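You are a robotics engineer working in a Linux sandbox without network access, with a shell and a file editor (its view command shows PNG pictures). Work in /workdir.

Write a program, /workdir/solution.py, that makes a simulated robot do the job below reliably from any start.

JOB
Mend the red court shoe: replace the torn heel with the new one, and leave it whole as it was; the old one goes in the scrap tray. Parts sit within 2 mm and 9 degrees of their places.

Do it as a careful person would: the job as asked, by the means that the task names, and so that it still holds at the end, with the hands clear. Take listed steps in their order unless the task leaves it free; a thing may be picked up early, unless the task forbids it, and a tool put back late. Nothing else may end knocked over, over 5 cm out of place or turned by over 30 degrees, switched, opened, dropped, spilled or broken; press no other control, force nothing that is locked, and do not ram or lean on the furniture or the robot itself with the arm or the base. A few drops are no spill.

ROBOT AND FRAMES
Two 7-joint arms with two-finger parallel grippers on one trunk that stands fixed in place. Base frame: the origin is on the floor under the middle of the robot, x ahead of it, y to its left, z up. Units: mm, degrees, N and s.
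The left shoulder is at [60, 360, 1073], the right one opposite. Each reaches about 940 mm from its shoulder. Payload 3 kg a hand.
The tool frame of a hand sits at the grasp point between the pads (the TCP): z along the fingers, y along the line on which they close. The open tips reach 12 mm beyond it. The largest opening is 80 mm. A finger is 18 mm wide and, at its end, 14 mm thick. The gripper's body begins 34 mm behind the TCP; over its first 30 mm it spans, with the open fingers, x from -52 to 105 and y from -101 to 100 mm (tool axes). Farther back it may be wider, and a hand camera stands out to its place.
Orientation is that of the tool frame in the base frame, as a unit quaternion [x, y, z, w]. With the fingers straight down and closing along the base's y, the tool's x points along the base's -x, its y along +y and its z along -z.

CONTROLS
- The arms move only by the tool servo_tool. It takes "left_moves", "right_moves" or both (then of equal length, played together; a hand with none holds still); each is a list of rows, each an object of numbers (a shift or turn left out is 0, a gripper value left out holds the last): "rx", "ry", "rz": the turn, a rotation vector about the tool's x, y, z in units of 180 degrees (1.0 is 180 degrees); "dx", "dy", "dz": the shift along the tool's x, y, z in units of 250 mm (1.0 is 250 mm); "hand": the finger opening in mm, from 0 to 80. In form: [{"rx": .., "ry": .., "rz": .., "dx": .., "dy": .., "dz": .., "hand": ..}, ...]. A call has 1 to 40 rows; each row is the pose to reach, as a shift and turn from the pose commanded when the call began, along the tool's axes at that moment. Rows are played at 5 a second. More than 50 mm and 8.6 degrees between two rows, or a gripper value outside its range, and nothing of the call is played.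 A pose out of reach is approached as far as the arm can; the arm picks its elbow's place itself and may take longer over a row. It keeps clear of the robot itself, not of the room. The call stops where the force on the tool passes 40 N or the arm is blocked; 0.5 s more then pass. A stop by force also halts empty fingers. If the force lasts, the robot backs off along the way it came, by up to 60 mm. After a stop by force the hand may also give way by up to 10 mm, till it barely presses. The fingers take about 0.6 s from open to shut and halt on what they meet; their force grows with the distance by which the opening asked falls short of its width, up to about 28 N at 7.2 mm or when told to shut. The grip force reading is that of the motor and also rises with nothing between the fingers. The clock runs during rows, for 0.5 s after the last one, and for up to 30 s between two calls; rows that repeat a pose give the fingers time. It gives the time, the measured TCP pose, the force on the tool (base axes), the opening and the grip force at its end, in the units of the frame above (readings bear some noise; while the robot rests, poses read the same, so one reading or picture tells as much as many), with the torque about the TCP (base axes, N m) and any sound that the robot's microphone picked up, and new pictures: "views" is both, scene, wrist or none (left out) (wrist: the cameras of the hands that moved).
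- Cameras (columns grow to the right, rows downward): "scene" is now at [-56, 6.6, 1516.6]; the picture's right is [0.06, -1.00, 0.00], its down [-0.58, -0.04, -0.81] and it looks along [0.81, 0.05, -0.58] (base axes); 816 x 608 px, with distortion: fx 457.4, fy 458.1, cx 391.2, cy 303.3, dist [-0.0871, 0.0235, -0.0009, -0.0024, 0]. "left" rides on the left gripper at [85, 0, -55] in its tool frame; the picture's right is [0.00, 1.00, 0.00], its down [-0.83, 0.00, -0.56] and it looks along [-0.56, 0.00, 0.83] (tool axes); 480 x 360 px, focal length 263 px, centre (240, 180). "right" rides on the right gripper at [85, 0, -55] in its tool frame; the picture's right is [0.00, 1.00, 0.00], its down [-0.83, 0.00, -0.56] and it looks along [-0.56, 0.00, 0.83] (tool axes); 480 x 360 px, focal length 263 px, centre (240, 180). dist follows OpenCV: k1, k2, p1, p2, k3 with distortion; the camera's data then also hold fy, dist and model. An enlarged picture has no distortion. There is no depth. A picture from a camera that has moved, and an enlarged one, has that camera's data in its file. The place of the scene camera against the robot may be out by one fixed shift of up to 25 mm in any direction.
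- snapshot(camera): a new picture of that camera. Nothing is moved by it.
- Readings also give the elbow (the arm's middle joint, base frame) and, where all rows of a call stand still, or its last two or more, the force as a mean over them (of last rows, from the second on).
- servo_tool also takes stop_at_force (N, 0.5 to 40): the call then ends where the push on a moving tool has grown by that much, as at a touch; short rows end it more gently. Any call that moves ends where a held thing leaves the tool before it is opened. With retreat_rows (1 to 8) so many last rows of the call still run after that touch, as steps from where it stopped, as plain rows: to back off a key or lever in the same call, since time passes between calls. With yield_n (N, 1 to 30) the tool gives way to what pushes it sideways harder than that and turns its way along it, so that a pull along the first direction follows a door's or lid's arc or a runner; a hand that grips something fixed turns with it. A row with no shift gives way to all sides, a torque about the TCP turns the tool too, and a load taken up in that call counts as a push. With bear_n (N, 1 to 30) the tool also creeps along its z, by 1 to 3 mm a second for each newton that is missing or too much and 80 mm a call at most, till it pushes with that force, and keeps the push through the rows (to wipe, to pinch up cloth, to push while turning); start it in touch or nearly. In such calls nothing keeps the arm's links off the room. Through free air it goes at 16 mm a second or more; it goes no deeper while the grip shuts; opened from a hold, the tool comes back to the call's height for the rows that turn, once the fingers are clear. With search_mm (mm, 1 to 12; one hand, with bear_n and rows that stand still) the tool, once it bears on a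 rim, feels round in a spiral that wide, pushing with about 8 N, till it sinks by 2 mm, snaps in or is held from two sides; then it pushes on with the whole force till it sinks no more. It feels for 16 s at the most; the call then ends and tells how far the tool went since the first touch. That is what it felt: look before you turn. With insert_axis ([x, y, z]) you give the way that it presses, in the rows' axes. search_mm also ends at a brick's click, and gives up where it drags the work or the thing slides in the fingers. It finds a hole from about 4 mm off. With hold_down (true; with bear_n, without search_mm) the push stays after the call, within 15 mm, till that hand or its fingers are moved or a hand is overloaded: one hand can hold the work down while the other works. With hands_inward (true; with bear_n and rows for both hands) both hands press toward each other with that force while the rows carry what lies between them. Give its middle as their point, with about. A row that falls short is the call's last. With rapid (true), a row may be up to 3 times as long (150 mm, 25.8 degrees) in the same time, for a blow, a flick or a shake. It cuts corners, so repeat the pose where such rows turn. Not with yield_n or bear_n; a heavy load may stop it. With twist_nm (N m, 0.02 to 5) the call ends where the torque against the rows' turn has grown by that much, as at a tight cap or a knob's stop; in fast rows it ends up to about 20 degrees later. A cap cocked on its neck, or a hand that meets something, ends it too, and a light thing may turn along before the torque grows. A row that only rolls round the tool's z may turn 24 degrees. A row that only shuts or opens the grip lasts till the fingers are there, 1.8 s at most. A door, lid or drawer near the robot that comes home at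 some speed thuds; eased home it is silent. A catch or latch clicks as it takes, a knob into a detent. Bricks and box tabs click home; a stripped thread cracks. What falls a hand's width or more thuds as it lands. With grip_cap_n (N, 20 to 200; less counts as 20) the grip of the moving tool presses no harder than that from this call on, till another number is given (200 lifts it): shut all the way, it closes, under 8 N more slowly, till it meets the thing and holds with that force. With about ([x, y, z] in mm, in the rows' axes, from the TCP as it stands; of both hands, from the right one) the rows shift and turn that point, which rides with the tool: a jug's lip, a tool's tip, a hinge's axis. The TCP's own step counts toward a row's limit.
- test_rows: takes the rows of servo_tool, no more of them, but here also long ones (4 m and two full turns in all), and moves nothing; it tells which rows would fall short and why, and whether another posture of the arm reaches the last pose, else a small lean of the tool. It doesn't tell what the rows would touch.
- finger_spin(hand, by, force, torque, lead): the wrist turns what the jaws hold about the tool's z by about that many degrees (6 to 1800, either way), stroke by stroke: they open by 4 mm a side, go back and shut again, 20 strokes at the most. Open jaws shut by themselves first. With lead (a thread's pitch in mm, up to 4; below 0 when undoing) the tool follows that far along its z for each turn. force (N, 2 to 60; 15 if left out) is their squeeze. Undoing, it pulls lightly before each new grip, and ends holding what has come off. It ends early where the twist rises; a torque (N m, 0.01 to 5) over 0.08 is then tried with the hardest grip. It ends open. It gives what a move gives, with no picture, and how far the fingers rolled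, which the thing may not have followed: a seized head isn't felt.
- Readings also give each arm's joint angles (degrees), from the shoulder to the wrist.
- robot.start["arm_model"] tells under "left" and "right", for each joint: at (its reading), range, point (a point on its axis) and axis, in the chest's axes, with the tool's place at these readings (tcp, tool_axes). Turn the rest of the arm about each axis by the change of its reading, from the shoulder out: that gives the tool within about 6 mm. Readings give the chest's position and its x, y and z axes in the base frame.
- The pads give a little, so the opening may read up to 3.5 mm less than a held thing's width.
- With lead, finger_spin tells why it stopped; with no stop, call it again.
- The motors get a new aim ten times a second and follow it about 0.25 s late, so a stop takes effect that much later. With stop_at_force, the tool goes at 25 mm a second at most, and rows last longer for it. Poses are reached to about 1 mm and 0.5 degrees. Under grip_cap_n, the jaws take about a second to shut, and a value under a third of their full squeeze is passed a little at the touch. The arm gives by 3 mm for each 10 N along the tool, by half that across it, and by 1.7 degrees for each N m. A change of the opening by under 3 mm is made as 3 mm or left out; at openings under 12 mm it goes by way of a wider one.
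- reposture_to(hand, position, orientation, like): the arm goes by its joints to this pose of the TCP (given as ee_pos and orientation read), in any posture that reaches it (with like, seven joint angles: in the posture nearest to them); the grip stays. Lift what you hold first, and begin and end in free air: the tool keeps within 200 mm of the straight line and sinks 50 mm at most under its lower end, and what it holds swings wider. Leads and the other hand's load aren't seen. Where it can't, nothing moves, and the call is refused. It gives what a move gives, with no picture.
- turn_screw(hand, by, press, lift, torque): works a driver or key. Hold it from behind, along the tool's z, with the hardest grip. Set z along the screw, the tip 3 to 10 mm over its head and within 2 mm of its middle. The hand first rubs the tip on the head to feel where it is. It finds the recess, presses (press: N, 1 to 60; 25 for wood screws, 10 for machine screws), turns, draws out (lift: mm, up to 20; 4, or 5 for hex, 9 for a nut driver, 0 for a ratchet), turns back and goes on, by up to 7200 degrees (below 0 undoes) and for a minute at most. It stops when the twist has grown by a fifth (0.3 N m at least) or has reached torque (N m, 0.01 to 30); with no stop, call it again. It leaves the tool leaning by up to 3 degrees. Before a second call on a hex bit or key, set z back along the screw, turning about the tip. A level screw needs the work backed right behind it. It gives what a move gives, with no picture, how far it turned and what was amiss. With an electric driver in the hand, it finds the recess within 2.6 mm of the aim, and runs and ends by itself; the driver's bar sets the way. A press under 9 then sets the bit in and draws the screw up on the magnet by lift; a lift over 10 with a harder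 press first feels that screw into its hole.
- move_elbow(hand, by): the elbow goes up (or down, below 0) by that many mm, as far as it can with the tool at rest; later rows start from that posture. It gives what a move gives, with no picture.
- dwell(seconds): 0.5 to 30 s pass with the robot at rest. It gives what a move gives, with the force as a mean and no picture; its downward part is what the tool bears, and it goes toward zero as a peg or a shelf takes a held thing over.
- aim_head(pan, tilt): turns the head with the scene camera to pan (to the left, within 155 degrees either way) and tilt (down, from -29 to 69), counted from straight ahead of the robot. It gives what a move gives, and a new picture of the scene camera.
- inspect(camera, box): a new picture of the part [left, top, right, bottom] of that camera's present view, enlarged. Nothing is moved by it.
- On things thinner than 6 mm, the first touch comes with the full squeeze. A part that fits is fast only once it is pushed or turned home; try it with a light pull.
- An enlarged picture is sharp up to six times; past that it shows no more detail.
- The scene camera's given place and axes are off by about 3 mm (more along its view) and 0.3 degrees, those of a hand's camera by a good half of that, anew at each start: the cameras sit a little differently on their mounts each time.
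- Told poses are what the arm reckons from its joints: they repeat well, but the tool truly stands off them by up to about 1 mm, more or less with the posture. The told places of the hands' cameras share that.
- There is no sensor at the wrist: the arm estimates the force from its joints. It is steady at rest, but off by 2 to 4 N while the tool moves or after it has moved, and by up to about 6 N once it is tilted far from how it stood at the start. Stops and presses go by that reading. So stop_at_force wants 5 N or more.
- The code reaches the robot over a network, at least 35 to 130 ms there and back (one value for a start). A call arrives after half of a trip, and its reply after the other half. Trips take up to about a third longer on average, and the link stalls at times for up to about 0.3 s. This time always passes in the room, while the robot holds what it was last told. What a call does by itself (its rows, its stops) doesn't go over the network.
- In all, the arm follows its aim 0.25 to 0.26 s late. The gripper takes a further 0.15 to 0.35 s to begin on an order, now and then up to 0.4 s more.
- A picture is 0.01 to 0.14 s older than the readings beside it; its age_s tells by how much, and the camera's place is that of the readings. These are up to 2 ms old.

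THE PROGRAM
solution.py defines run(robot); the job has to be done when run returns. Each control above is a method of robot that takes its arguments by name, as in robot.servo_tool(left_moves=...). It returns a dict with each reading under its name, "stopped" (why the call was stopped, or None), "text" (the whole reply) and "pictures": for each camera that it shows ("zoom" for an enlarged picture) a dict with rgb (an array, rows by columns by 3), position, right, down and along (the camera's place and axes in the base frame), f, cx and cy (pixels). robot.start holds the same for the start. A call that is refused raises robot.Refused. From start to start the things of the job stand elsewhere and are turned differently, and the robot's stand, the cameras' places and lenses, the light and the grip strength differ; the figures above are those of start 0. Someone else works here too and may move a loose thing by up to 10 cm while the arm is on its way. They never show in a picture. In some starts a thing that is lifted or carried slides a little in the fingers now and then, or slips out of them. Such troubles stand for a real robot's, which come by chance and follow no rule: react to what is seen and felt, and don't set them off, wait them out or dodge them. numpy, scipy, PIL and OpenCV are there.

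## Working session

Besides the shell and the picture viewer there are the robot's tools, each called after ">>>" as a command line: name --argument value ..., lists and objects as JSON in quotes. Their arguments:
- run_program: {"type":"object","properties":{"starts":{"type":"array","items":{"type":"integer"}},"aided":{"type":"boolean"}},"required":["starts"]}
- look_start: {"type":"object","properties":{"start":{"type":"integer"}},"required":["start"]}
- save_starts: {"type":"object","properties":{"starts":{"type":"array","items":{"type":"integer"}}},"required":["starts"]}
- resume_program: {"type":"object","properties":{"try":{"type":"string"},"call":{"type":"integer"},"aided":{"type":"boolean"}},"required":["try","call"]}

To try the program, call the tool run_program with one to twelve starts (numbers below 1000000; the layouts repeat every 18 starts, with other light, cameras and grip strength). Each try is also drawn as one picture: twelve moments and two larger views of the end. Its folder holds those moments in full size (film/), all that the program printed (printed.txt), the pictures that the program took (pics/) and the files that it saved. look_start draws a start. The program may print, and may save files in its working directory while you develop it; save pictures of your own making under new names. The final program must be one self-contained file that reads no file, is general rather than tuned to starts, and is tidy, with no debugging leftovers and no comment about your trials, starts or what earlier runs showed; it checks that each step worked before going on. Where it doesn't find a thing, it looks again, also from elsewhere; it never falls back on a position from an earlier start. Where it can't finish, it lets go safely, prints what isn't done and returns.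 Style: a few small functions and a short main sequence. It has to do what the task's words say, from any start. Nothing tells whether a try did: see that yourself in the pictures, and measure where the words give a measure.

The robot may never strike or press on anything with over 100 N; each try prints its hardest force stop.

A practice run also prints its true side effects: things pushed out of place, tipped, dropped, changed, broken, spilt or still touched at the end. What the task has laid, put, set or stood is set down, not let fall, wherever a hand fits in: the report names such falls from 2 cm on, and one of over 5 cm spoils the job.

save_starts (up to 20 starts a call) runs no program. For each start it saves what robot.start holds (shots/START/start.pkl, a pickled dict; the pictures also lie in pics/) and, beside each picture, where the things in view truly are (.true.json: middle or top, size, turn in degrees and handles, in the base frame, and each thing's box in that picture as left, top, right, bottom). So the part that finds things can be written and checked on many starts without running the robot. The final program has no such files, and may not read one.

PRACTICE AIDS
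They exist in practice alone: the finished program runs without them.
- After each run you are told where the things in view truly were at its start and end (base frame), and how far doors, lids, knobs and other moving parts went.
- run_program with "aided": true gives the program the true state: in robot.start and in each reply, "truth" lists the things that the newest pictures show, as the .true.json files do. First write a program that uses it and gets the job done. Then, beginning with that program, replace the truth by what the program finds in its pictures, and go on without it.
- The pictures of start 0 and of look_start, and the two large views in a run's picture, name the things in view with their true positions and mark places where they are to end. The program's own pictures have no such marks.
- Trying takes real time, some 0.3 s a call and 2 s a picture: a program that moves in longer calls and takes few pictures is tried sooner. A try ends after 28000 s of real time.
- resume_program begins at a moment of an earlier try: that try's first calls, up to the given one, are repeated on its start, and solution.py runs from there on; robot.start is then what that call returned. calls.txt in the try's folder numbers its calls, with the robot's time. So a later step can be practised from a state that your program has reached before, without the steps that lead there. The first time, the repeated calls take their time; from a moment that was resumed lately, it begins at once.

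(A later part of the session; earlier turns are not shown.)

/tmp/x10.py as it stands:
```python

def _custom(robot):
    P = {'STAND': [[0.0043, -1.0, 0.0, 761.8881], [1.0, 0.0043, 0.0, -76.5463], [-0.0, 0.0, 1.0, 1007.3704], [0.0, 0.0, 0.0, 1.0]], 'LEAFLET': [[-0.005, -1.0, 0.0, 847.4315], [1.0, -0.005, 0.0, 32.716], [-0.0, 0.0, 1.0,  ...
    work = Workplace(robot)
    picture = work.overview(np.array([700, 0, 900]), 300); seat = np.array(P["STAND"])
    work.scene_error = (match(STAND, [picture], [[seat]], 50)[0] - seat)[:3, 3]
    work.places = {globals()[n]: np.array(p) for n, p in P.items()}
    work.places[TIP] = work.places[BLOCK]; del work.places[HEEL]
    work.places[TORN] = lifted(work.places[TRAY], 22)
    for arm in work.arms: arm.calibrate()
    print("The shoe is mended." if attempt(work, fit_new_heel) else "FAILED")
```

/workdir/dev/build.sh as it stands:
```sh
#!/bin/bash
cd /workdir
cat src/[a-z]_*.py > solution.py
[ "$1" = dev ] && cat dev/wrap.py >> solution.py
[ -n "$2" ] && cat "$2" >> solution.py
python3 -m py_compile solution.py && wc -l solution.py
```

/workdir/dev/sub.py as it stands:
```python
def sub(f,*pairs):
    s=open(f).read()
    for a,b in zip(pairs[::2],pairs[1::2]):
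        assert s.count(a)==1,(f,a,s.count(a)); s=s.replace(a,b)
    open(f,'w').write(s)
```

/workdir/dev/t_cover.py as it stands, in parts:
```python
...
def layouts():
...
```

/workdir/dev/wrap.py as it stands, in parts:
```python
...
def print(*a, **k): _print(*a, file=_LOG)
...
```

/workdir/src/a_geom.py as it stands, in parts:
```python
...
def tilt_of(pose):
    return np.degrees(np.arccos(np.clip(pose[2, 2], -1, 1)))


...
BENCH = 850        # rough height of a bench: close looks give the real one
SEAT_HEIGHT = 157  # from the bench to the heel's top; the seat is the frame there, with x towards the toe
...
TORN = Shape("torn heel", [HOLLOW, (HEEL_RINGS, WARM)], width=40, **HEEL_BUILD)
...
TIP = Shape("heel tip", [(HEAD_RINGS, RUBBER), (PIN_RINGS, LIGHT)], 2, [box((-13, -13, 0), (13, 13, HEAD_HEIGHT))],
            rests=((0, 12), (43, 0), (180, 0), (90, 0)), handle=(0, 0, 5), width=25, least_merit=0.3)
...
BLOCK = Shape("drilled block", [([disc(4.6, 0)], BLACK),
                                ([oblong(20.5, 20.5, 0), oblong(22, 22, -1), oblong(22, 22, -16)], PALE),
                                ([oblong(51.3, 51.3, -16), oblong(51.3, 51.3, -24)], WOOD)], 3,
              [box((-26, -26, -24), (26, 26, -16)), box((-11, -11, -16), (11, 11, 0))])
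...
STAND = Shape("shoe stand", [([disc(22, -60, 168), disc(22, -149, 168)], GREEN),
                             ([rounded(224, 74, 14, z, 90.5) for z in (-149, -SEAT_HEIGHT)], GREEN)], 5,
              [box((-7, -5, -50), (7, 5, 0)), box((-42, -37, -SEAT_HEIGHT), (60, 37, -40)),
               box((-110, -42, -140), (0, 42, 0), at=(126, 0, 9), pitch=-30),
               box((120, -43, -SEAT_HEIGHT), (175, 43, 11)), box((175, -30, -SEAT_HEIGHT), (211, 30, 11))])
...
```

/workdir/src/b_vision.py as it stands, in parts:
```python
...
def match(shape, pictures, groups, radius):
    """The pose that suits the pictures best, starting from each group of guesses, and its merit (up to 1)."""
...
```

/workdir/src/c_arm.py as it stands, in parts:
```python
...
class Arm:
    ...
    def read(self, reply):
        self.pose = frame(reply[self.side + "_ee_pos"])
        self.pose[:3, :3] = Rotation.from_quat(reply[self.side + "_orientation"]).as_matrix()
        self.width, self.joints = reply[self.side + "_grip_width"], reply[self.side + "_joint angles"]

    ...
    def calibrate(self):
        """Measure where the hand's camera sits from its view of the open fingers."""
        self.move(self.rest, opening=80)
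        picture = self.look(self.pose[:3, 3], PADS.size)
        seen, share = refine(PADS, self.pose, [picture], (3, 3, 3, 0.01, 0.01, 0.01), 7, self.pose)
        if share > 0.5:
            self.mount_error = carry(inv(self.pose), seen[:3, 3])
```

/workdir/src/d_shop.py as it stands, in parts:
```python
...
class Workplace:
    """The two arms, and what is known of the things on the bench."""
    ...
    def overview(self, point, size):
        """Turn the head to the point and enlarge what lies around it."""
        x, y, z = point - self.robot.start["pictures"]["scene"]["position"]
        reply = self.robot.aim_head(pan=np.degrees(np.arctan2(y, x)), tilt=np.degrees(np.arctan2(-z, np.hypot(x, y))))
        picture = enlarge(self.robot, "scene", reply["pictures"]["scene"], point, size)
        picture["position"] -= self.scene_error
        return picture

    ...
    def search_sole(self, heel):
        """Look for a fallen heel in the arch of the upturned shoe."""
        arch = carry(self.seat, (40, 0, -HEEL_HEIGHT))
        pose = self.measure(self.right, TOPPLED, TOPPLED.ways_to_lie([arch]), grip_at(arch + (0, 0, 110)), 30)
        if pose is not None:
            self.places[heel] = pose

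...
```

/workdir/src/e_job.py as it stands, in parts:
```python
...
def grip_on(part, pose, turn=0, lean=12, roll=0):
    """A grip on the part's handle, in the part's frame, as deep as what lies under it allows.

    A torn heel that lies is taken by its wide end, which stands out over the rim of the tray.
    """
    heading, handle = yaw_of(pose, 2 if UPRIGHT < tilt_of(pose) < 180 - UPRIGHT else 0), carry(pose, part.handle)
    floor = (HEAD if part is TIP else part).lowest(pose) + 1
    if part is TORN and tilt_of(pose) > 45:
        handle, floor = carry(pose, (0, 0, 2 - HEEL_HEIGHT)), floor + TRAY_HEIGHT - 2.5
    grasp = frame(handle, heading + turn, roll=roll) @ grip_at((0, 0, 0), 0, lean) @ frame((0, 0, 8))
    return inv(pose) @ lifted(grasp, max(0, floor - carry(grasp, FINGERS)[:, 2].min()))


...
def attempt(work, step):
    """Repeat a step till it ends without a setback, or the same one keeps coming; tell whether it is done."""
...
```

>>> run_program --starts '[106,107,108,109,110,111,112,113,114,115,116,117]'

```text
start 106: the program ran to its end; ended at 289 s after 133 calls; force stops 0; side effects: none; picture: runs/075_start106/film.png
truly, at the start (base frame, mm): new heel middle [671.0, 118.0, 873.0], turned 171.0 degrees; small heel tip middle [761.0, -27.0, 1006.0], turned 90.0 degrees; torn heel middle [761.0, -26.0, 984.0], turned 90.0 degrees; scrap tray top [715.0, -127.0, 854.0], turned -91.0 degrees
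truly, at the end (base frame, mm): new heel middle [761.0, -26.0, 984.0], turned 91.0 degrees; small heel tip middle [761.0, -27.0, 1006.0], turned 90.0 degrees; torn heel middle [716.0, -128.0, 877.0], turned 89.0 degrees; scrap tray top [715.0, -127.0, 854.0], turned -91.0 degrees
truly, parts that move: top stock chest drawer slides from 0 (shut) to 343 (open) mm: 0 at the start, 0 to 0 on the way, 0 at the end; second stock chest drawer slides from 0 (shut) to 343 (open) mm: 0 at the start, 0 to 0 on the way, 0 at the end
Trying to put the new heel over the post: the new heel slipped out of the right hand.
Trying to put the new heel over the post: the new heel is not found where it was expected.
Trying to put the new heel over the post: the new heel is hard to get at.
The shoe is mended.

start 107: the program ran to its end; ended at 783 s after 328 calls; force stops 0; side effects: re worn was dropped, not set down; picture: runs/075_start107/film.png
truly, at the start (base frame, mm): new heel middle [767.0, 153.0, 873.0], turned -15.0 degrees; small heel tip middle [761.0, -127.0, 1006.0], turned 90.0 degrees; torn heel middle [761.0, -126.0, 984.0], turned 90.0 degrees; scrap tray top [710.0, -236.0, 854.0], turned -84.0 degrees
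truly, at the end (base frame, mm): new heel middle [761.0, -126.0, 984.0], turned 90.0 degrees; small heel tip middle [760.0, -127.0, 1006.0], turned 90.0 degrees; torn heel middle [817.0, -115.0, 873.0], turned 166.0 degrees; scrap tray top [710.0, -236.0, 854.0], turned -84.0 degrees
truly, parts that move: top stock chest drawer slides from 0 (shut) to 343 (open) mm: 0 at the start, 0 to 0 on the way, 0 at the end; second stock chest drawer slides from 0 (shut) to 343 (open) mm: 0 at the start, 0 to 0 on the way, 0 at the end
Trying to put the torn heel into the scrap tray: the torn heel slipped out of the right hand.
Trying to put the torn heel into the scrap tray: the fingers did not get hold of the torn heel.
Trying to put the torn heel into the scrap tray: the torn heel slipped out of the right hand.
Trying to put the torn heel into the scrap tray: the torn heel is not found where it was expected.
Trying to put the torn heel into the scrap tray: the torn heel is not found where it was expected.
Trying to put the torn heel into the scrap tray: the torn heel is not found where it was expected.
Trying to put the torn heel into the scrap tray: the torn heel is not found where it was expected.
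Trying to put the torn heel into the scrap tray: the torn heel is not found where it was expected.
Trying to put the torn heel into the scrap tray: the torn heel is not found where it was expected.
Trying to put the torn heel into the scrap tray: the torn heel is not to be seen.
Trying to put the new heel over the post: the new heel is hard to get at.
Trying to put the new heel over the post: the new heel lies otherwise than it seemed.
Trying to put the new heel over the post: the new heel slipped out of the right hand.
Trying to put the new heel over the post: the new heel lies otherwise than it seemed.
Not done: put the torn heel into the scrap tray.

start 108: the program ran to its end; ended at 231 s after 110 calls; force stops 0; side effects: none; picture: runs/075_start108/film.png
truly, at the start (base frame, mm): new heel middle [657.0, 96.0, 873.0], turned -39.0 degrees; small heel tip middle [761.0, -126.0, 1006.0], turned 90.0 degrees; torn heel middle [761.0, -126.0, 984.0], turned 90.0 degrees; scrap tray top [700.0, -228.0, 854.0], turned -93.0 degrees
truly, at the end (base frame, mm): new heel middle [762.0, -126.0, 984.0], turned 91.0 degrees; small heel tip middle [762.0, -126.0, 1006.0], turned 90.0 degrees; torn heel middle [700.0, -230.0, 877.0], turned 90.0 degrees; scrap tray top [700.0, -228.0, 854.0], turned -93.0 degrees
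truly, parts that move: top stock chest drawer slides from 0 (shut) to 343 (open) mm: 0 at the start, 0 to 0 on the way, 0 at the end; second stock chest drawer slides from 0 (shut) to 343 (open) mm: 0 at the start, 0 to 0 on the way, 0 at the end
Trying to put the torn heel into the scrap tray: the torn heel slipped out of the right hand.
The shoe is mended.

start 109: the program ran to its end; ended at 345 s after 154 calls; force stops 0; side effects: none; picture: runs/075_start109/film.png
truly, at the start (base frame, mm): new heel middle [719.0, 233.0, 873.0], turned -90.0 degrees; small heel tip middle [761.0, -27.0, 1006.0], turned 90.0 degrees; torn heel middle [761.0, -26.0, 984.0], turned 90.0 degrees; scrap tray top [731.0, -136.0, 854.0], turned -87.0 degrees; scrap tray middle [731.0, -136.0, 864.0], turned -87.0 degrees; red court shoe middle [762.0, 65.0, 945.0], turned 90.0 degrees
truly, at the end (base frame, mm): new heel middle [761.0, -26.0, 984.0], turned 91.0 degrees; small heel tip middle [762.0, -27.0, 1006.0], turned 90.0 degrees; torn heel middle [731.0, -137.0, 877.0], turned 90.0 degrees; scrap tray top [731.0, -136.0, 854.0], turned -87.0 degrees
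truly, parts that move: top stock chest drawer slides from 0 (shut) to 343 (open) mm: 0 at the start, 0 to 0 on the way, 0 at the end; second stock chest drawer slides from 0 (shut) to 343 (open) mm: 0 at the start, 0 to 0 on the way, 0 at the end
Trying to put the new heel over the post: the new heel is hard to get at.
Trying to put the new heel over the post: the new heel slipped out of the left hand.
Trying to put the new heel over the post: the new heel is not found where it was expected.
Trying to put the new heel over the post: the new heel is hard to get at.
The shoe is mended.

start 110: the program ran to its end; ended at 270 s after 136 calls; force stops 0; side effects: none; picture: runs/075_start110/film.png
truly, at the start (base frame, mm): new heel middle [614.0, 83.0, 873.0], turned 123.0 degrees; small heel tip middle [711.0, -77.0, 1006.0], turned 90.0 degrees; torn heel middle [711.0, -76.0, 984.0], turned 90.0 degrees; scrap tray top [665.0, -190.0, 854.0], turned -91.0 degrees; red court shoe middle [712.0, 15.0, 945.0], turned 90.0 degrees; drilled block middle [620.0, -58.0, 862.0], turned -76.0 degrees; leaflet middle [880.0, 47.0, 983.0], turned -88.0 degrees; scrap tray middle [665.0, -190.0, 864.0], turned -91.0 degrees
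truly, at the end (base frame, mm): new heel middle [711.0, -76.0, 984.0], turned 90.0 degrees; small heel tip middle [711.0, -77.0, 1006.0], turned 89.0 degrees; torn heel middle [665.0, -191.0, 877.0], turned 90.0 degrees; scrap tray top [665.0, -190.0, 854.0], turned -91.0 degrees
truly, parts that move: top stock chest drawer slides from 0 (shut) to 343 (open) mm: 0 at the start, 0 to 0 on the way, 0 at the end; second stock chest drawer slides from 0 (shut) to 343 (open) mm: 0 at the start, 0 to 0 on the way, 0 at the end
Trying to put the new heel over the post: the new heel lies otherwise than it seemed.
Trying to put the new heel over the post: the new heel is hard to get at.
Trying to put the new heel over the post: the new heel lies otherwise than it seemed.
The shoe is mended.

start 111: the program ran to its end; ended at 217 s after 102 calls; force stops 0; side effects: none; picture: runs/075_start111/film.png
truly, at the start (base frame, mm): new heel middle [606.0, 148.0, 873.0], turned -50.0 degrees; small heel tip middle [711.0, -27.0, 1006.0], turned 90.0 degrees; torn heel middle [711.0, -26.0, 984.0], turned 90.0 degrees; scrap tray top [679.0, -135.0, 854.0], turned -89.0 degrees; red court shoe middle [712.0, 65.0, 945.0], turned 90.0 degrees; leaflet middle [873.0, 107.0, 983.0], turned -90.0 degrees; drilled block middle [607.0, 59.0, 862.0], turned -66.0 degrees; scrap tray middle [679.0, -135.0, 864.0], turned -89.0 degrees
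truly, at the end (base frame, mm): new heel middle [713.0, -26.0, 984.0], turned 91.0 degrees; small heel tip middle [713.0, -27.0, 1006.0], turned 90.0 degrees; torn heel middle [679.0, -136.0, 877.0], turned 90.0 degrees; scrap tray top [679.0, -135.0, 854.0], turned -89.0 degrees
truly, parts that move: top stock chest drawer slides from 0 (shut) to 343 (open) mm: 0 at the start, 0 to 0 on the way, 0 at the end; second stock chest drawer slides from 0 (shut) to 343 (open) mm: 0 at the start, 0 to 0 on the way, 0 at the end
The shoe is mended.

start 112: the program ran to its end; ended at 237 s after 109 calls; force stops 0; side effects: none; picture: runs/075_start112/film.png
truly, at the start (base frame, mm): new heel middle [676.0, 137.0, 873.0], turned -27.0 degrees; small heel tip middle [711.0, -176.0, 1006.0], turned 90.0 degrees; torn heel middle [711.0, -176.0, 984.0], turned 90.0 degrees; scrap tray top [702.0, -279.0, 854.0], turned -86.0 degrees; red court shoe middle [712.0, -85.0, 945.0], turned 90.0 degrees; drilled block middle [606.0, -144.0, 862.0], turned -67.0 degrees; scrap tray middle [702.0, -279.0, 864.0], turned -86.0 degrees
truly, at the end (base frame, mm): new heel middle [711.0, -176.0, 984.0], turned 90.0 degrees; small heel tip middle [711.0, -177.0, 1006.0], turned 90.0 degrees; torn heel middle [702.0, -280.0, 877.0], turned 90.0 degrees; scrap tray top [702.0, -279.0, 854.0], turned -86.0 degrees
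truly, parts that move: top stock chest drawer slides from 0 (shut) to 343 (open) mm: 0 at the start, 0 to 0 on the way, 0 at the end; second stock chest drawer slides from 0 (shut) to 343 (open) mm: 0 at the start, 0 to 0 on the way, 0 at the end
Trying to put the new heel over the post: the new heel is not found where it was expected.
The shoe is mended.

start 113: the program ran to its end; ended at 233 s after 116 calls; force stops 0; side effects: none; picture: runs/075_start113/film.png
truly, at the start (base frame, mm): new heel middle [729.0, 179.0, 873.0], turned -50.0 degrees; small heel tip middle [711.0, -176.0, 1006.0], turned 90.0 degrees; torn heel middle [711.0, -176.0, 984.0], turned 90.0 degrees; scrap tray top [643.0, -291.0, 854.0], turned -95.0 degrees; scrap tray middle [643.0, -291.0, 864.0], turned -95.0 degrees; red court shoe middle [712.0, -85.0, 945.0], turned 90.0 degrees; drilled block middle [598.0, -150.0, 862.0], turned -73.0 degrees
truly, at the end (base frame, mm): new heel middle [713.0, -176.0, 984.0], turned 91.0 degrees; small heel tip middle [714.0, -176.0, 1006.0], turned 90.0 degrees; torn heel middle [644.0, -291.0, 877.0], turned 90.0 degrees; scrap tray top [643.0, -291.0, 854.0], turned -95.0 degrees; scrap tray middle [643.0, -291.0, 864.0], turned -95.0 degrees
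truly, parts that move: top stock chest drawer slides from 0 (shut) to 343 (open) mm: 0 at the start, 0 to 0 on the way, 0 at the end; second stock chest drawer slides from 0 (shut) to 343 (open) mm: 0 at the start, 0 to 0 on the way, 0 at the end
The shoe is mended.

start 114: the program ran to its end; ended at 227 s after 107 calls; force stops 0; side effects: none; picture: runs/075_start114/film.png
truly, at the start (base frame, mm): new heel middle [725.0, 230.0, 873.0], turned 80.0 degrees; small heel tip middle [761.0, -77.0, 1006.0], turned 90.0 degrees; torn heel middle [761.0, -76.0, 984.0], turned 90.0 degrees; scrap tray top [713.0, -185.0, 854.0], turned -81.0 degrees; scrap tray middle [713.0, -185.0, 864.0], turned -81.0 degrees; red court shoe middle [762.0, 15.0, 945.0], turned 90.0 degrees; drilled block middle [666.0, 1.0, 862.0], turned -111.0 degrees
truly, at the end (base frame, mm): new heel middle [762.0, -77.0, 984.0], turned 90.0 degrees; small heel tip middle [762.0, -77.0, 1006.0], turned 90.0 degrees; torn heel middle [713.0, -186.0, 877.0], turned 91.0 degrees; scrap tray top [713.0, -185.0, 854.0], turned -81.0 degrees
truly, parts that move: top stock chest drawer slides from 0 (shut) to 343 (open) mm: 0 at the start, 0 to 0 on the way, 0 at the end; second stock chest drawer slides from 0 (shut) to 343 (open) mm: 0 at the start, 0 to 0 on the way, 0 at the end
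The shoe is mended.

start 115: the program ran to its end; ended at 257 s after 116 calls; force stops 0; side effects: none; picture: runs/075_start115/film.png
truly, at the start (base frame, mm): new heel middle [639.0, 225.0, 873.0], turned 131.0 degrees; small heel tip middle [711.0, -77.0, 1006.0], turned 90.0 degrees; torn heel middle [711.0, -76.0, 984.0], turned 90.0 degrees; scrap tray top [674.0, -186.0, 854.0], turned -97.0 degrees; red court shoe middle [712.0, 15.0, 945.0], turned 90.0 degrees; scrap tray middle [674.0, -186.0, 864.0], turned -97.0 degrees; drilled block middle [607.0, 46.0, 862.0], turned -67.0 degrees
truly, at the end (base frame, mm): new heel middle [711.0, -76.0, 984.0], turned 90.0 degrees; small heel tip middle [711.0, -77.0, 1006.0], turned 89.0 degrees; torn heel middle [674.0, -186.0, 877.0], turned 90.0 degrees; scrap tray top [674.0, -186.0, 854.0], turned -97.0 degrees
truly, parts that move: top stock chest drawer slides from 0 (shut) to 343 (open) mm: 0 at the start, 0 to 0 on the way, 0 at the end; second stock chest drawer slides from 0 (shut) to 343 (open) mm: 0 at the start, 0 to 0 on the way, 0 at the end
Trying to put the new heel over the post: the new heel is hard to get at.
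The shoe is mended.

start 116: the program ran to its end; ended at 220 s after 102 calls; force stops 0; side effects: none; picture: runs/075_start116/film.png
truly, at the start (base frame, mm): new heel middle [608.0, 149.0, 873.0], turned 38.0 degrees; small heel tip middle [711.0, -76.0, 1006.0], turned 90.0 degrees; torn heel middle [711.0, -76.0, 984.0], turned 90.0 degrees; scrap tray top [655.0, -184.0, 854.0], turned -95.0 degrees; red court shoe middle [712.0, 15.0, 945.0], turned 90.0 degrees; scrap tray middle [655.0, -184.0, 864.0], turned -95.0 degrees
truly, at the end (base frame, mm): new heel middle [711.0, -75.0, 984.0], turned 90.0 degrees; small heel tip middle [711.0, -77.0, 1006.0], turned 90.0 degrees; torn heel middle [654.0, -184.0, 877.0], turned 90.0 degrees; scrap tray top [655.0, -184.0, 854.0], turned -95.0 degrees
truly, parts that move: top stock chest drawer slides from 0 (shut) to 343 (open) mm: 0 at the start, 0 to 0 on the way, 0 at the end; second stock chest drawer slides from 0 (shut) to 343 (open) mm: 0 at the start, 0 to 0 on the way, 0 at the end
The shoe is mended.

start 117: the program ran to its end; ended at 255 s after 123 calls; force stops 0; side effects: none; picture: runs/075_start117/film.png
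truly, at the start (base frame, mm): new heel middle [683.0, 289.0, 873.0], turned 65.0 degrees; small heel tip middle [711.0, -27.0, 1006.0], turned 90.0 degrees; torn heel middle [711.0, -26.0, 984.0], turned 90.0 degrees; scrap tray top [637.0, -130.0, 854.0], turned -91.0 degrees; red court shoe middle [712.0, 65.0, 945.0], turned 90.0 degrees; drilled block middle [602.0, 101.0, 862.0], turned -69.0 degrees; scrap tray middle [637.0, -130.0, 864.0], turned -91.0 degrees
truly, at the end (base frame, mm): new heel middle [711.0, -26.0, 984.0], turned 90.0 degrees; small heel tip middle [712.0, -27.0, 1006.0], turned 90.0 degrees; torn heel middle [637.0, -131.0, 877.0], turned 90.0 degrees; scrap tray top [637.0, -130.0, 854.0], turned -91.0 degrees
truly, parts that move: top stock chest drawer slides from 0 (shut) to 343 (open) mm: 0 at the start, 0 to 0 on the way, 0 at the end; second stock chest drawer slides from 0 (shut) to 343 (open) mm: 0 at the start, 0 to 0 on the way, 0 at the end
Trying to put the new heel over the post: the new heel slipped out of the left hand.
The shoe is mended.
```

```bash
cd /workdir; cp solution.py dev/fallback_v3.py; rm -rf dev/src_v7; cp -r src dev/src_v7; grep -n "" runs/075_start107/calls.txt | sed -n '48,100p' | cut -c1-170
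```

```text
48:48 104.1 s servo_tool
49:49 108.7 s servo_tool
50:50 109.8 s aim_head
51:51 109.9 s inspect
52:52 115.1 s aim_head
53:53 115.2 s inspect
54:54 118.3 s aim_head
55:55 118.4 s inspect
56:56 121.3 s aim_head
57:57 121.4 s inspect
58:58 127.4 s servo_tool
59:59 127.5 s inspect
60:60 132.8 s servo_tool
61:61 132.8 s inspect
62:62 139.8 s servo_tool
63:63 143.9 s servo_tool
64:64 144.0 s inspect
65:65 149.0 s servo_tool
66:66 149.1 s inspect
67:67 154.2 s servo_tool
68:68 159.1 s servo_tool
69:69 159.2 s inspect
70:70 160.7 s servo_tool
71:71 160.8 s inspect
72:72 167.5 s servo_tool
73:73 167.6 s inspect
74:74 169.2 s servo_tool
75:75 169.3 s inspect
76:76 173.2 s servo_tool
77:77 177.6 s servo_tool
78:78 179.6 s servo_tool
79:79 182.4 s servo_tool
80:80 184.0 s dwell
81:81 186.4 s servo_tool
82:82 188.0 s servo_tool
83:83 189.9 s servo_tool
84:84 190.0 s inspect
85:85 191.6 s servo_tool
86:86 191.7 s inspect
87:87 199.1 s servo_tool
88:88 200.4 s aim_head
89:89 200.5 s inspect
90:90 205.1 s aim_head
91:91 205.2 s inspect
92:92 208.8 s aim_head
93:93 208.9 s inspect
94:94 212.6 s aim_head
95:95 212.7 s inspect
96:96 218.2 s servo_tool
97:97 218.3 s inspect
98:98 223.3 s servo_tool
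99:99 223.3 s inspect
100:100 230.7 s servo_tool
```

View /workdir/runs/075_start107/film.png

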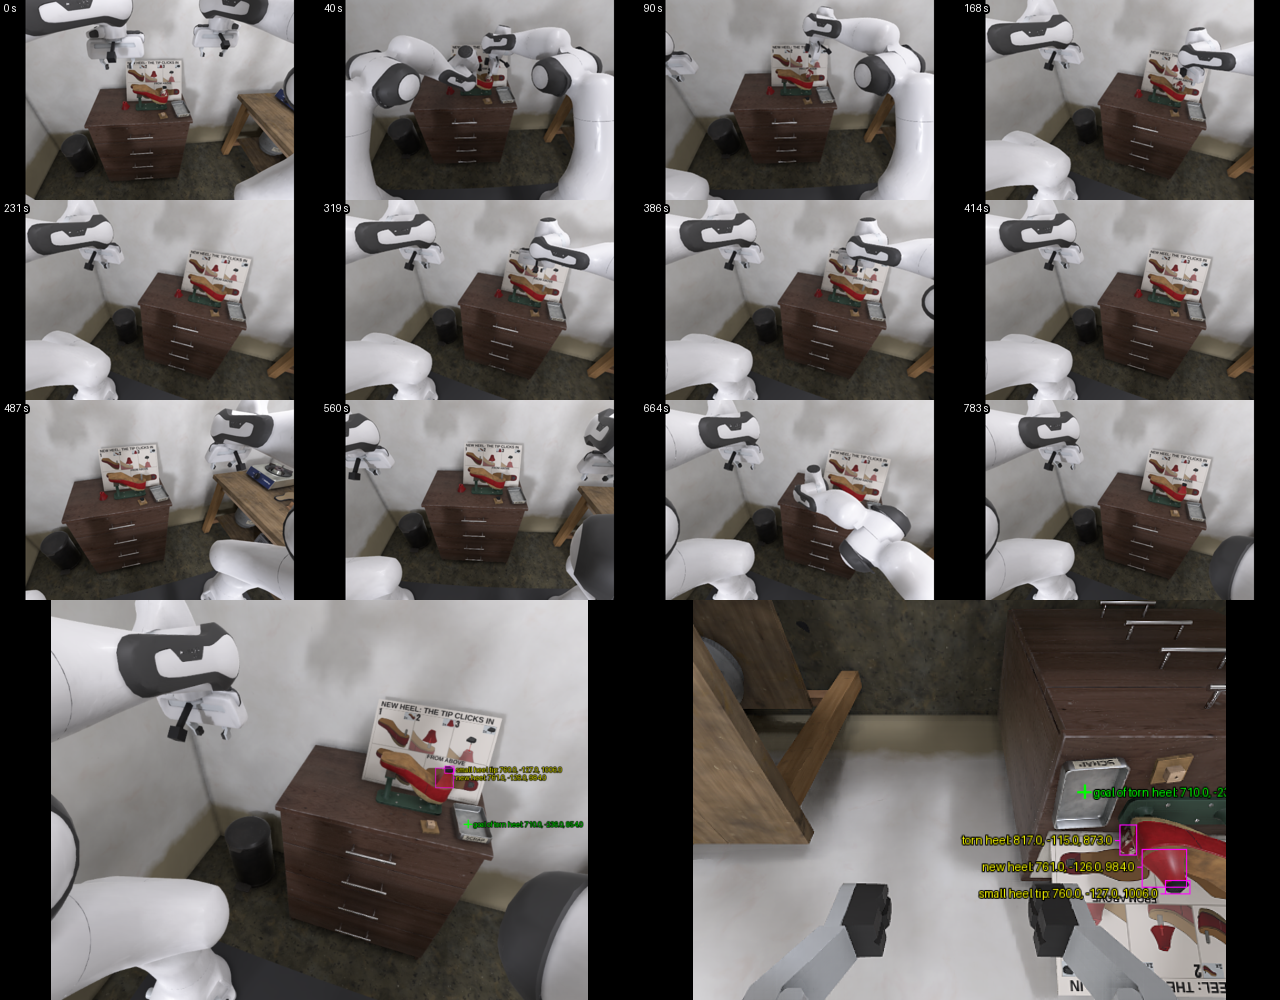

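```bash
cd /workdir; cat dev/zooms.py; ls runs/075_start107; ls runs/075_start107/pics | sed -n '1,80p' | tr '\n' ' '; sed -n '40,49p' runs/075_start107/calls.txt
```

```text
import sys,glob
from PIL import Image,ImageDraw
fs=sorted(glob.glob(f'/workdir/runs/{sys.argv[1]}/pics/*zoom.png'))
fs=[f for f in fs if int(sys.argv[2])<=int(f[-12:-9])<=int(sys.argv[3])]
n=4; m=Image.new('RGB',(320*n,240*((len(fs)+n-1)//n)))
for k,f in enumerate(fs):
    i=Image.open(f).convert('RGB').resize((320,240)); ImageDraw.Draw(i).text((3,3),f[-12:-9],fill='yellow'); m.paste(i,(k%n*320,k//n*240))
m.save('/tmp/m.png'); print(len(fs))
calls.txt
film
film.png
pics
printed.txt
solution.py
000_left.json 000_left.png 000_right.json 000_right.png 000_scene.json 000_scene.png 002_zoom.json 002_zoom.png 005_zoom.json 005_zoom.png 006_scene.json 006_scene.png 007_zoom.json 007_zoom.png 008_scene.json 008_scene.png 009_zoom.json 009_zoom.png 012_zoom.json 012_zoom.png 014_zoom.json 014_zoom.png 016_zoom.json 016_zoom.png 019_zoom.json 019_zoom.png 036_zoom.json 036_zoom.png 039_zoom.json 039_zoom.png 067_scene.json 067_scene.png 068_zoom.json 068_zoom.png 069_scene.json 069_scene.png 070_zoom.json 070_zoom.png 071_scene.json 071_scene.png 072_zoom.json 072_zoom.png 073_scene.json 073_scene.png 074_zoom.json 074_zoom.png 076_zoom.json 076_zoom.png 079_zoom.json 079_zoom.png 083_zoom.json 083_zoom.png 086_zoom.json 086_zoom.png 090_zoom.json 090_zoom.png 092_zoom.json 092_zoom.png 095_zoom.json 095_zoom.png 097_zoom.json 097_zoom.png 108_zoom.json 108_zoom.png 110_zoom.json 110_zoom.png 113_scene.json 113_scene.png 114_zoom.json 114_zoom.png 115_scene.json 115_scene.png 116_zoom.json 116_zoom.png 117_scene.json 117_scene.png 118_zoom.json 118_zoom.png 119_scene.json 119_scene.png 40 86.2 s dwell
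41 88.4 s servo_tool
42 90.0 s servo_tool
43 91.8 s servo_tool
44 92.8 s servo_tool
45 97.2 s servo_tool
46 99.7 s servo_tool
47 102.3 s servo_tool
48 104.1 s servo_tool
49 108.7 s servo_tool
```

```bash
cd /workdir; python3 dev/zooms.py 075_start107 68 130
```

```text
22
```

View /tmp/m.png

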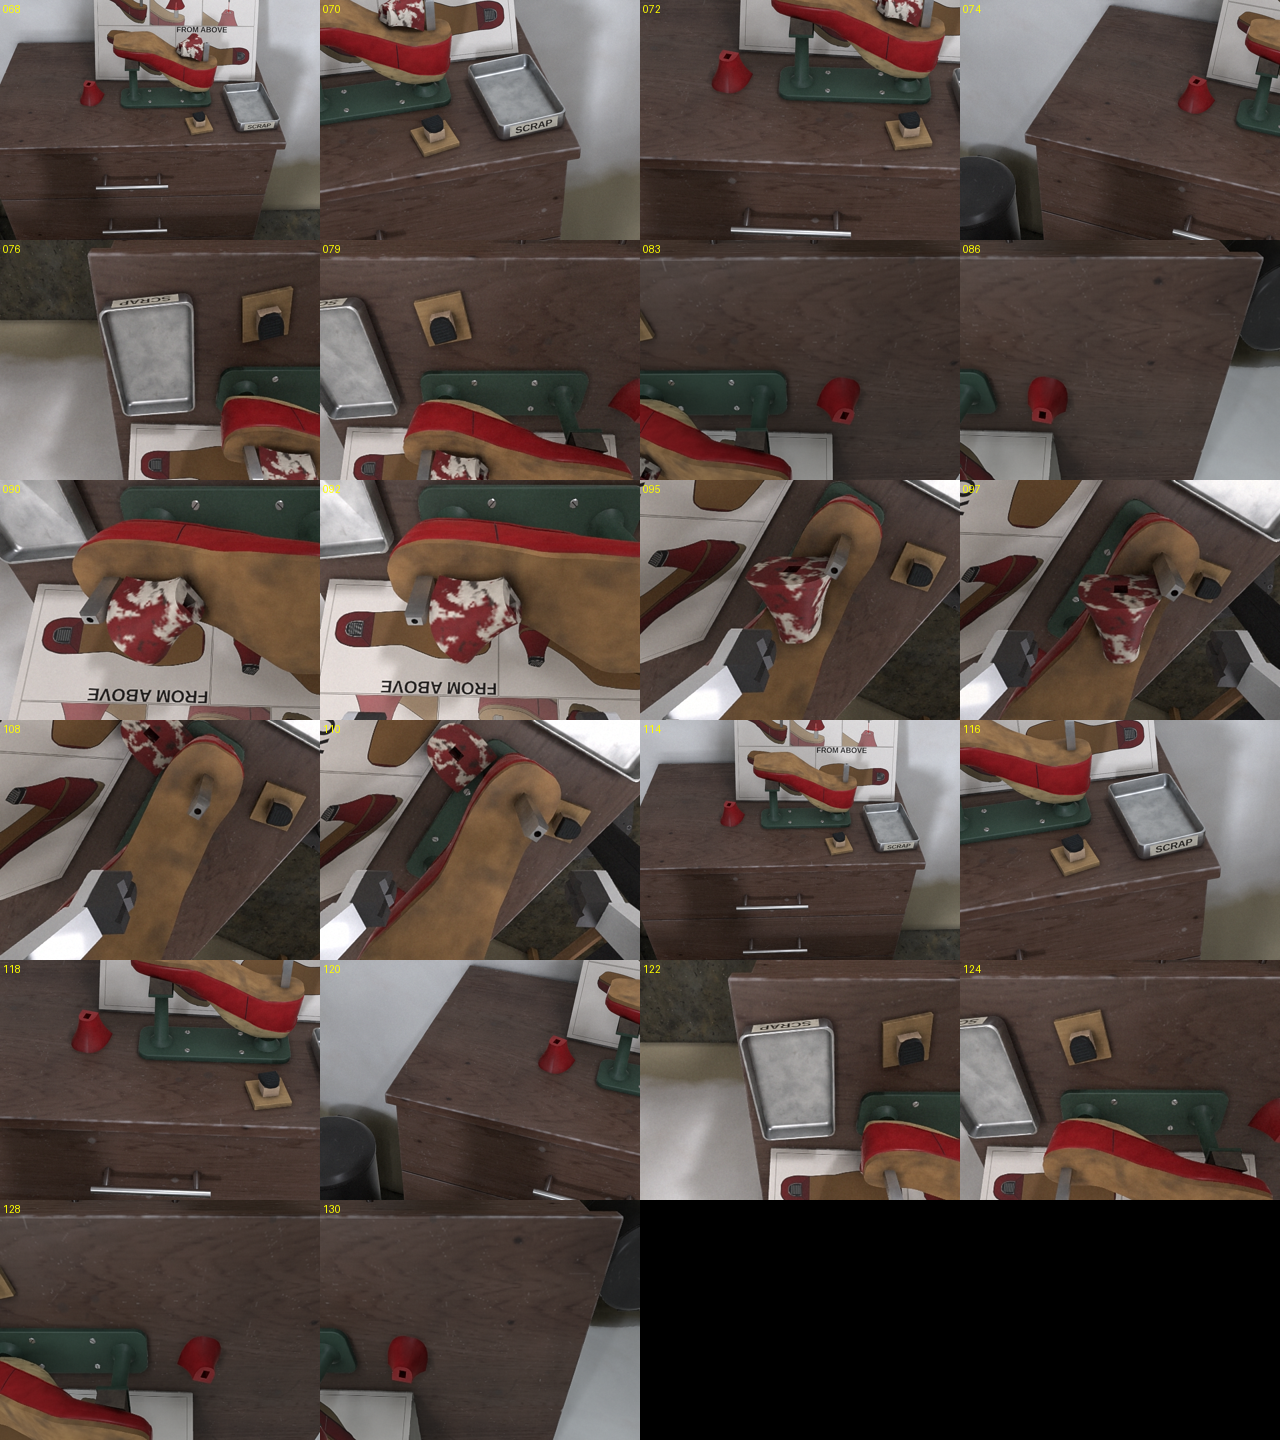

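```bash
cd /workdir; cat dev/x10.py; cat dev/show.sh; ls dev; sed -n 1,40p dev/t_cover.py
```

```text
def _custom(robot):
    P = %s
    work = Workplace(robot)
    picture = work.overview(np.array([700, 0, 900]), 300); seat = np.array(P["STAND"])
    work.scene_error = (match(STAND, [picture], [[seat]], 50)[0] - seat)[:3, 3]
    work.places = {globals()[n]: np.array(p) for n, p in P.items()}
    work.places[TIP] = work.places[BLOCK]; del work.places[HEEL]
    work.places[TORN] = lifted(work.places[TRAY], 22)
    for arm in work.arms: arm.calibrate()
    print("The shoe is mended." if attempt(work, fit_new_heel) else "FAILED")
#!/bin/bash
# show.sh RUN FROM_PATTERN N
sed -n "/$2/,\$p" /workdir/runs/$1/log.txt | grep -v '^Trying\| n[235] g \|^  File' | sed -e 's/stopped in row.*force on.*/STOP/' -e 's/F \[.*\] w/w/' -e 's/  */ /g' -e 's/\[ /[/g' | cut -c1-170 | head -${3:-50}
base.py
build.sh
drop.py
e1.py
e2.py
e3.py
e4.py
e5.py
e6.py
e7.py
fallback_v1.py
fallback_v2.py
fallback_v3.py
fits.sh
layouts.pkl
lib.py
mk.sh
mkres.py
mont.py
ortho.py
probe.py
shape.py
show.sh
slides.py
src_v1
src_v2
src_v3
src_v4
src_v5
src_v6
src_v7
sub.py
sum.py
t_both.py
t_cover.py
t_cover2.py
t_fing.py
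t_hand.py
t_plan.py
t_room.py
t_room2.py
t_scene.py
t_shift.py
t_sole.py
t_tilt.py
t_tip.py
t_tip2.py
t_tip3.py
t_tiproom.py
t_torn.py
t_torn2.py
t_tray.py
tipl.py
trials.sh
vis0.py
wrap.py
x1.py
x10.py
x2.py
x3.py
x4.py
x5.py
x6.py
x7.py
x8.py
x9.py
zooms.py
exec(open('dev/lib.py').read())
import os
class R:
    start={s+k:v for s in('left','right') for k,v in (('_ee_pos',[500,0,1200]),('_orientation',[0,1,0,0]),('_grip_width',80),('_joint angles',[0]*7))}
    start['pictures']={s:dict(position=np.zeros(3)) for s in('left','right')}
def layouts():
    if os.path.exists('dev/layouts.pkl'): return pickle.load(open('dev/layouts.pkl','rb'))
    out={}
    for d in sorted(glob.glob('runs/04[5-7]_*')+glob.glob('runs/03[34]_*'),reverse=True):
        n=int(d.split('start')[1])%18
        if n in out: continue
        try:
            L=[e for e in pickle.load(open(d+'/log.pkl','rb')) if e[0]=='match']
            first=lambda n:next(e[5] for e in L if e[1]==n and e[6]>(.25 if n in('TRAY','HEEL','BLOCK') else 0))
            seat=first('HEAD'); err=(first('STAND')-seat)[:3,3]
            out[n]={'STAND':seat,**{k:shifted(first(k),-err) for k in('LEAFLET','TRAY','BLOCK','HEEL')}}
        except Exception as e: pass
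    pickle.dump(out,open('dev/layouts.pkl','wb')); return out
def samples(N,seed=0):
    rng=np.random.default_rng(seed)
    for n,P in sorted(layouts().items()):
        w=Workplace(R); w.places={globals()[k]:v for k,v in P.items()}; w.places[TIP]=w.places[BLOCK]; w.handled=HEEL; h=P['HEEL'].copy(); h[2,3]=w.bench+46; k=0
        while k<N:
            a=rng.uniform(0,2*np.pi); r=rng.uniform(50,100)
            p=frame(h[:3,3]+(r*np.cos(a),r*np.sin(a),0),yaw_of(h)+rng.uniform(-12,12))
            x,y,_=carry(inv(w.seat),p[:3,3])
            if y>175 or y<-75: continue
            if (-22-25<x<203+22 and abs(y)<37+22) or norm(p[:2,3]-w.places[BLOCK][:2,3])<55: continue
            if w.clearance(carry(p,HEEL.corners))<-8: continue
            k+=1; yield n,w,p,(x,y)
if __name__=='__main__':
    print(len(layouts()))
    for n,P in sorted(layouts().items()): print(n,P['STAND'][:2,3],'heel',carry(inv(P['STAND']),P['HEEL'][:3,3])[:2],'leaf',carry(inv(P['STAND']),P['LEAFLET'][:3,3])[:2],'block',carry(inv(P['STAND']),P['BLOCK'][:3,3])[:2])
    res=[]
    for n,w,p,xy in samples(14):
        opts=[(arm,grip_on(HEEL,p,*way)) for arm in w.arms for way in product(ALL_ROUND,LEANS)]
        res.append((max(w.room(a,p@g) for a,g in opts),n,np.round(xy)))
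    r=np.array([x[0] for x in res]); print(len(r),[(t,round((r<t).mean(),3)) for t in(4,0,-5,-15)])
    print([(round(a),n,tuple(map(int,xy))) for a,n,xy in res if a<4])
```

```bash
cd /workdir; cat > dev/mkres2.py <<'EOF'
# mkres2.py layout -> /tmp/x.py harness for scrap_torn_heel with the heel lost
import sys
exec(open('dev/t_cover.py').read().split('if __name__')[0])
P={k:np.round(v,4).tolist() for k,v in layouts()[int(sys.argv[1])%18].items()}
open('/tmp/x.py','w').write('''
def _custom(robot):
    P = %s
    work = Workplace(robot)
    picture = work.overview(np.array([700, 0, 900]), 300); seat = np.array(P["STAND"])
    work.scene_error = (match(STAND, [picture], [[seat]], 50)[0] - seat)[:3, 3]
    work.places = {globals()[n]: np.array(p) for n, p in P.items()}
    work.places[TIP] = work.places[BLOCK]
    for arm in work.arms: arm.calibrate()
    work.search_sole(TORN)
    print("The shoe is mended." if attempt(work, scrap_torn_heel) else "FAILED")
''' % P)
EOF
python3 dev/mkres2.py 107; sed -i 's/^    work.search_sole(TORN)/    work.search_sole(TORN); globals()["VERBOSE"] = True; scrap_torn_heel(work); return/' /tmp/x.py; dev/build.sh dev /tmp/x.py; cat dev/t_sole.py | head -20
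```

```text
1102 solution.py
exec(open('dev/lib.py').read())
E=[e for _,_,e in entries('048_start17','match','TORN') if len(e[2])==2 and e[3][0][0][2,3]>940][:3]
ims=[]
for tint in (1,-3,2),(0.5,-2,1.5),(0,-2,2),(1,-2,1):
  for rests in (((108,0),),((95,0),)):
    S=Shape("t",[HOLLOW,(HEEL_RINGS,tint)],3,rests=rests)
    out=[]
    for e in E:
        pics=[prep(p) for p in e[2]]
        p,m=match(S,pics,S.ways_to_lie([np.array([760.7,-86.6,961])]),30)
        out.append(f"{m:.2f} {carry(p,S.middle)} t{tilt_of(p):.0f}")
    ims.append(draw(S,p,pics[1],str(tint)))
    print(tint,rests[0][0],out)
sheet(ims[:4],4,360)
```

>>> resume_program --try "075_start107" --call 49 --aided true

```text
start 107: the program ran to its end; ended at 144 s after 24 calls; force stops 0; side effects: re worn was dropped, not set down; picture: runs/076_start107/film.png
truly, at the start (base frame, mm): new heel middle [767.0, 153.0, 873.0], turned -15.0 degrees; small heel tip middle [761.0, -127.0, 1006.0], turned 90.0 degrees; torn heel middle [761.0, -126.0, 984.0], turned 90.0 degrees; scrap tray top [710.0, -236.0, 854.0], turned -84.0 degrees
truly, at the end (base frame, mm): new heel middle [767.0, 153.0, 873.0], turned -15.0 degrees; small heel tip middle [657.0, -109.0, 872.0], turned 16.0 degrees; torn heel middle [825.0, -66.0, 881.0], turned 158.0 degrees; scrap tray top [710.0, -236.0, 854.0], turned -84.0 degrees; red court shoe middle [762.0, -35.0, 945.0], turned 91.0 degrees; leaflet middle [930.0, -67.0, 983.0], turned -92.0 degrees; drilled block middle [657.0, -108.0, 862.0], turned -78.0 degrees; scrap tray middle [710.0, -236.0, 864.0], turned -84.0 degrees; top stock chest drawer middle [755.0, 50.0, 723.0], slid to 0.0 (shut 0.0, open 343.0)
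truly, parts that move: top stock chest drawer slides from 0 (shut) to 343 (open) mm: 0 at the start, 0 to 0 on the way, 0 at the end; second stock chest drawer slides from 0 (shut) to 343 (open) mm: 0 at the start, 0 to 0 on the way, 0 at the end
EXC Setback('the torn heel slipped out of the right hand')
```

```bash
cd /workdir; dev/show.sh 076_start107 'match heel lying' 24; cd runs/076_start107; ls fit*; python3 - <<'EOF'
from PIL import Image
import glob
fs=sorted(glob.glob('fit*.jpg'))[-4:]
m=Image.new('RGB',(960,720))
for k,f in enumerate(fs): m.paste(Image.open(f).resize((480,360)),(k%2*480,k//2*360))
m.save('/tmp/m.png')
EOF
```

```text
 match heel lying on the sole r30 merit 0.46 1s [756.7 -66.7 995.6] ypr [124.3 82.6 1.2] mid [769.1 -85.7 991.9] [4, 5]
== scrap_torn_heel #10 t120
 #11 t125 r n21 g [739.3 -131.1 1065.9] w 80.0 
 match heel lying on the sole r30 merit 0.47 2s [756.9 -66.4 996. ] ypr [123.7 82. -0.1] mid [769.5 -85.2 992.1] [6, 7]
== close_on #14 t127 right turn -180 lean 94 world 124 12 room 3
 #16 t134 r n19 g6 [782.2 -103.7 1000.9] w 80.0 
 #18 t139 r n10 g [781.7 -104.5 1059.3] w 0.0 stopped in row 9 (right hand): the held thing left the tool; the comma 
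 #18 t139 HELD torn heel [33.9 -44.7 155.6 73. 22.9] hand z 1059
 #19 t140 HELD torn heel [30.2 -57.8 175.8 84. 33.9] hand z 1059
 !! Setback the torn heel slipped out of the right hand
Traceback (most recent call last):
fit01.jpg
fit02.jpg
fit03.jpg
fit04.jpg
fit05.jpg
fit06.jpg
fit07.jpg
```

View /tmp/m.png

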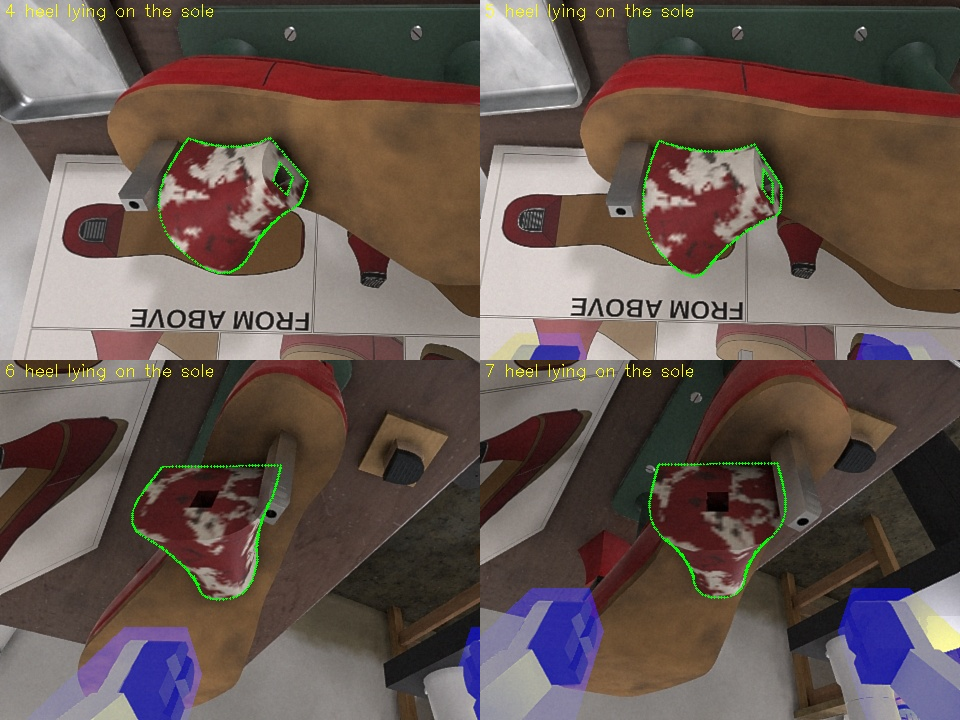

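```bash
cd /workdir; python3 - <<'EOF'
exec(open('dev/sub.py').read())
sub('src/e_job.py','''    if part is TORN and tilt_of(pose) > 45:''','''    if part is TORN and tilt_of(pose) > 45 and floor < BENCH + SEAT_HEIGHT / 2:''',
'''A torn heel that lies is taken by its wide end, which stands out over the rim of the tray.''','''A torn heel that lies low is taken by its wide end, which stands out over the rim of the tray.''')
EOF
dev/build.sh dev /tmp/x.py
```

```text
1102 solution.py
```

>>> resume_program --try "075_start107" --call 49 --aided true

```text
start 107: the program ran to its end; ended at 160 s after 33 calls; force stops 0; side effects: none; picture: runs/077_start107/film.png
truly, at the start (base frame, mm): new heel middle [767.0, 153.0, 873.0], turned -15.0 degrees; small heel tip middle [761.0, -127.0, 1006.0], turned 90.0 degrees; torn heel middle [761.0, -126.0, 984.0], turned 90.0 degrees; scrap tray top [710.0, -236.0, 854.0], turned -84.0 degrees
truly, at the end (base frame, mm): new heel middle [767.0, 153.0, 873.0], turned -15.0 degrees; small heel tip middle [657.0, -109.0, 872.0], turned 16.0 degrees; torn heel middle [710.0, -237.0, 873.0], turned -75.0 degrees; scrap tray top [710.0, -236.0, 854.0], turned -84.0 degrees; scrap tray middle [710.0, -236.0, 864.0], turned -84.0 degrees; drilled block middle [657.0, -108.0, 862.0], turned -78.0 degrees; red court shoe middle [762.0, -35.0, 945.0], turned 90.0 degrees; leaflet middle [930.0, -67.0, 983.0], turned -92.0 degrees; top stock chest drawer middle [755.0, 50.0, 723.0], slid to 0.0 (shut 0.0, open 343.0)
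truly, parts that move: top stock chest drawer slides from 0 (shut) to 343 (open) mm: 0 at the start, 0 to 0 on the way, 0 at the end; second stock chest drawer slides from 0 (shut) to 343 (open) mm: 0 at the start, 0 to 0 on the way, 0 at the end
```

```bash
cd /workdir; dev/show.sh 077_start107 'match heel lying' 24
```

```text
 match heel lying on the sole r30 merit 0.49 1s [757. -66.5 995.1] ypr [126.5 82.6 3.4] mid [769.4 -85.5 991.5] [4, 5]
== scrap_torn_heel #10 t120
 #11 t126 r n22 g [723.1 -105. 1061.9] w 80.0 
 match heel lying on the sole r30 merit 0.47 2s [757. -66.4 996.1] ypr [121.9 81.8 -1.7] mid [769.6 -85.3 992.2] [6, 7]
== close_on #14 t128 right turn -180 lean 103 world 124 21 room 5
 #16 t135 r n19 g6 [764.6 -77.9 998.5] w 80.0 
 #18 t140 r n10 g [760.9 -79.4 1063. ] w 33.1 
 #18 t140 HELD torn heel [11. -0.1 3.3 82. 1.8] hand z 1063
 #19 t143 r n11 g [654.4 -243.1 996.5] w 33.1 
 #19 t143 HELD torn heel [10.5 -0.4 4. 82. -0.2] hand z 996
 #21 t145 HELD torn heel [11.1 -0.5 3.4 82. 2.1] hand z 976
 match scrap tray r30 merit 0.40 0s [709.1 -235.6 876.7] ypr [-174.7 -0. 0. ] mid [709.1 -235.6 862.7] truth@22 [710. -236. 864.] y-84 t0 [8, 9]
== set_down #22 t145 [703.1 -213.7 888.1] ypr [102.2 81.9 -3. ]
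 #24 t152 r n24 g6 [707.1 -227.4 879.6] w 32.4 STOP
 #24 t152 HELD torn heel [11.7 -0.3 2.6 109. -180. ] hand z 880
 match torn heel r30 merit 0.21 2s [700.5 -214.4 887. ] ypr [53.1 79.6 -54.1] mid [707.6 -236. 883.8] truth@30 [710. -237. 873.] y-75 t109 [10, 11]
calls 30 time 159.4
```

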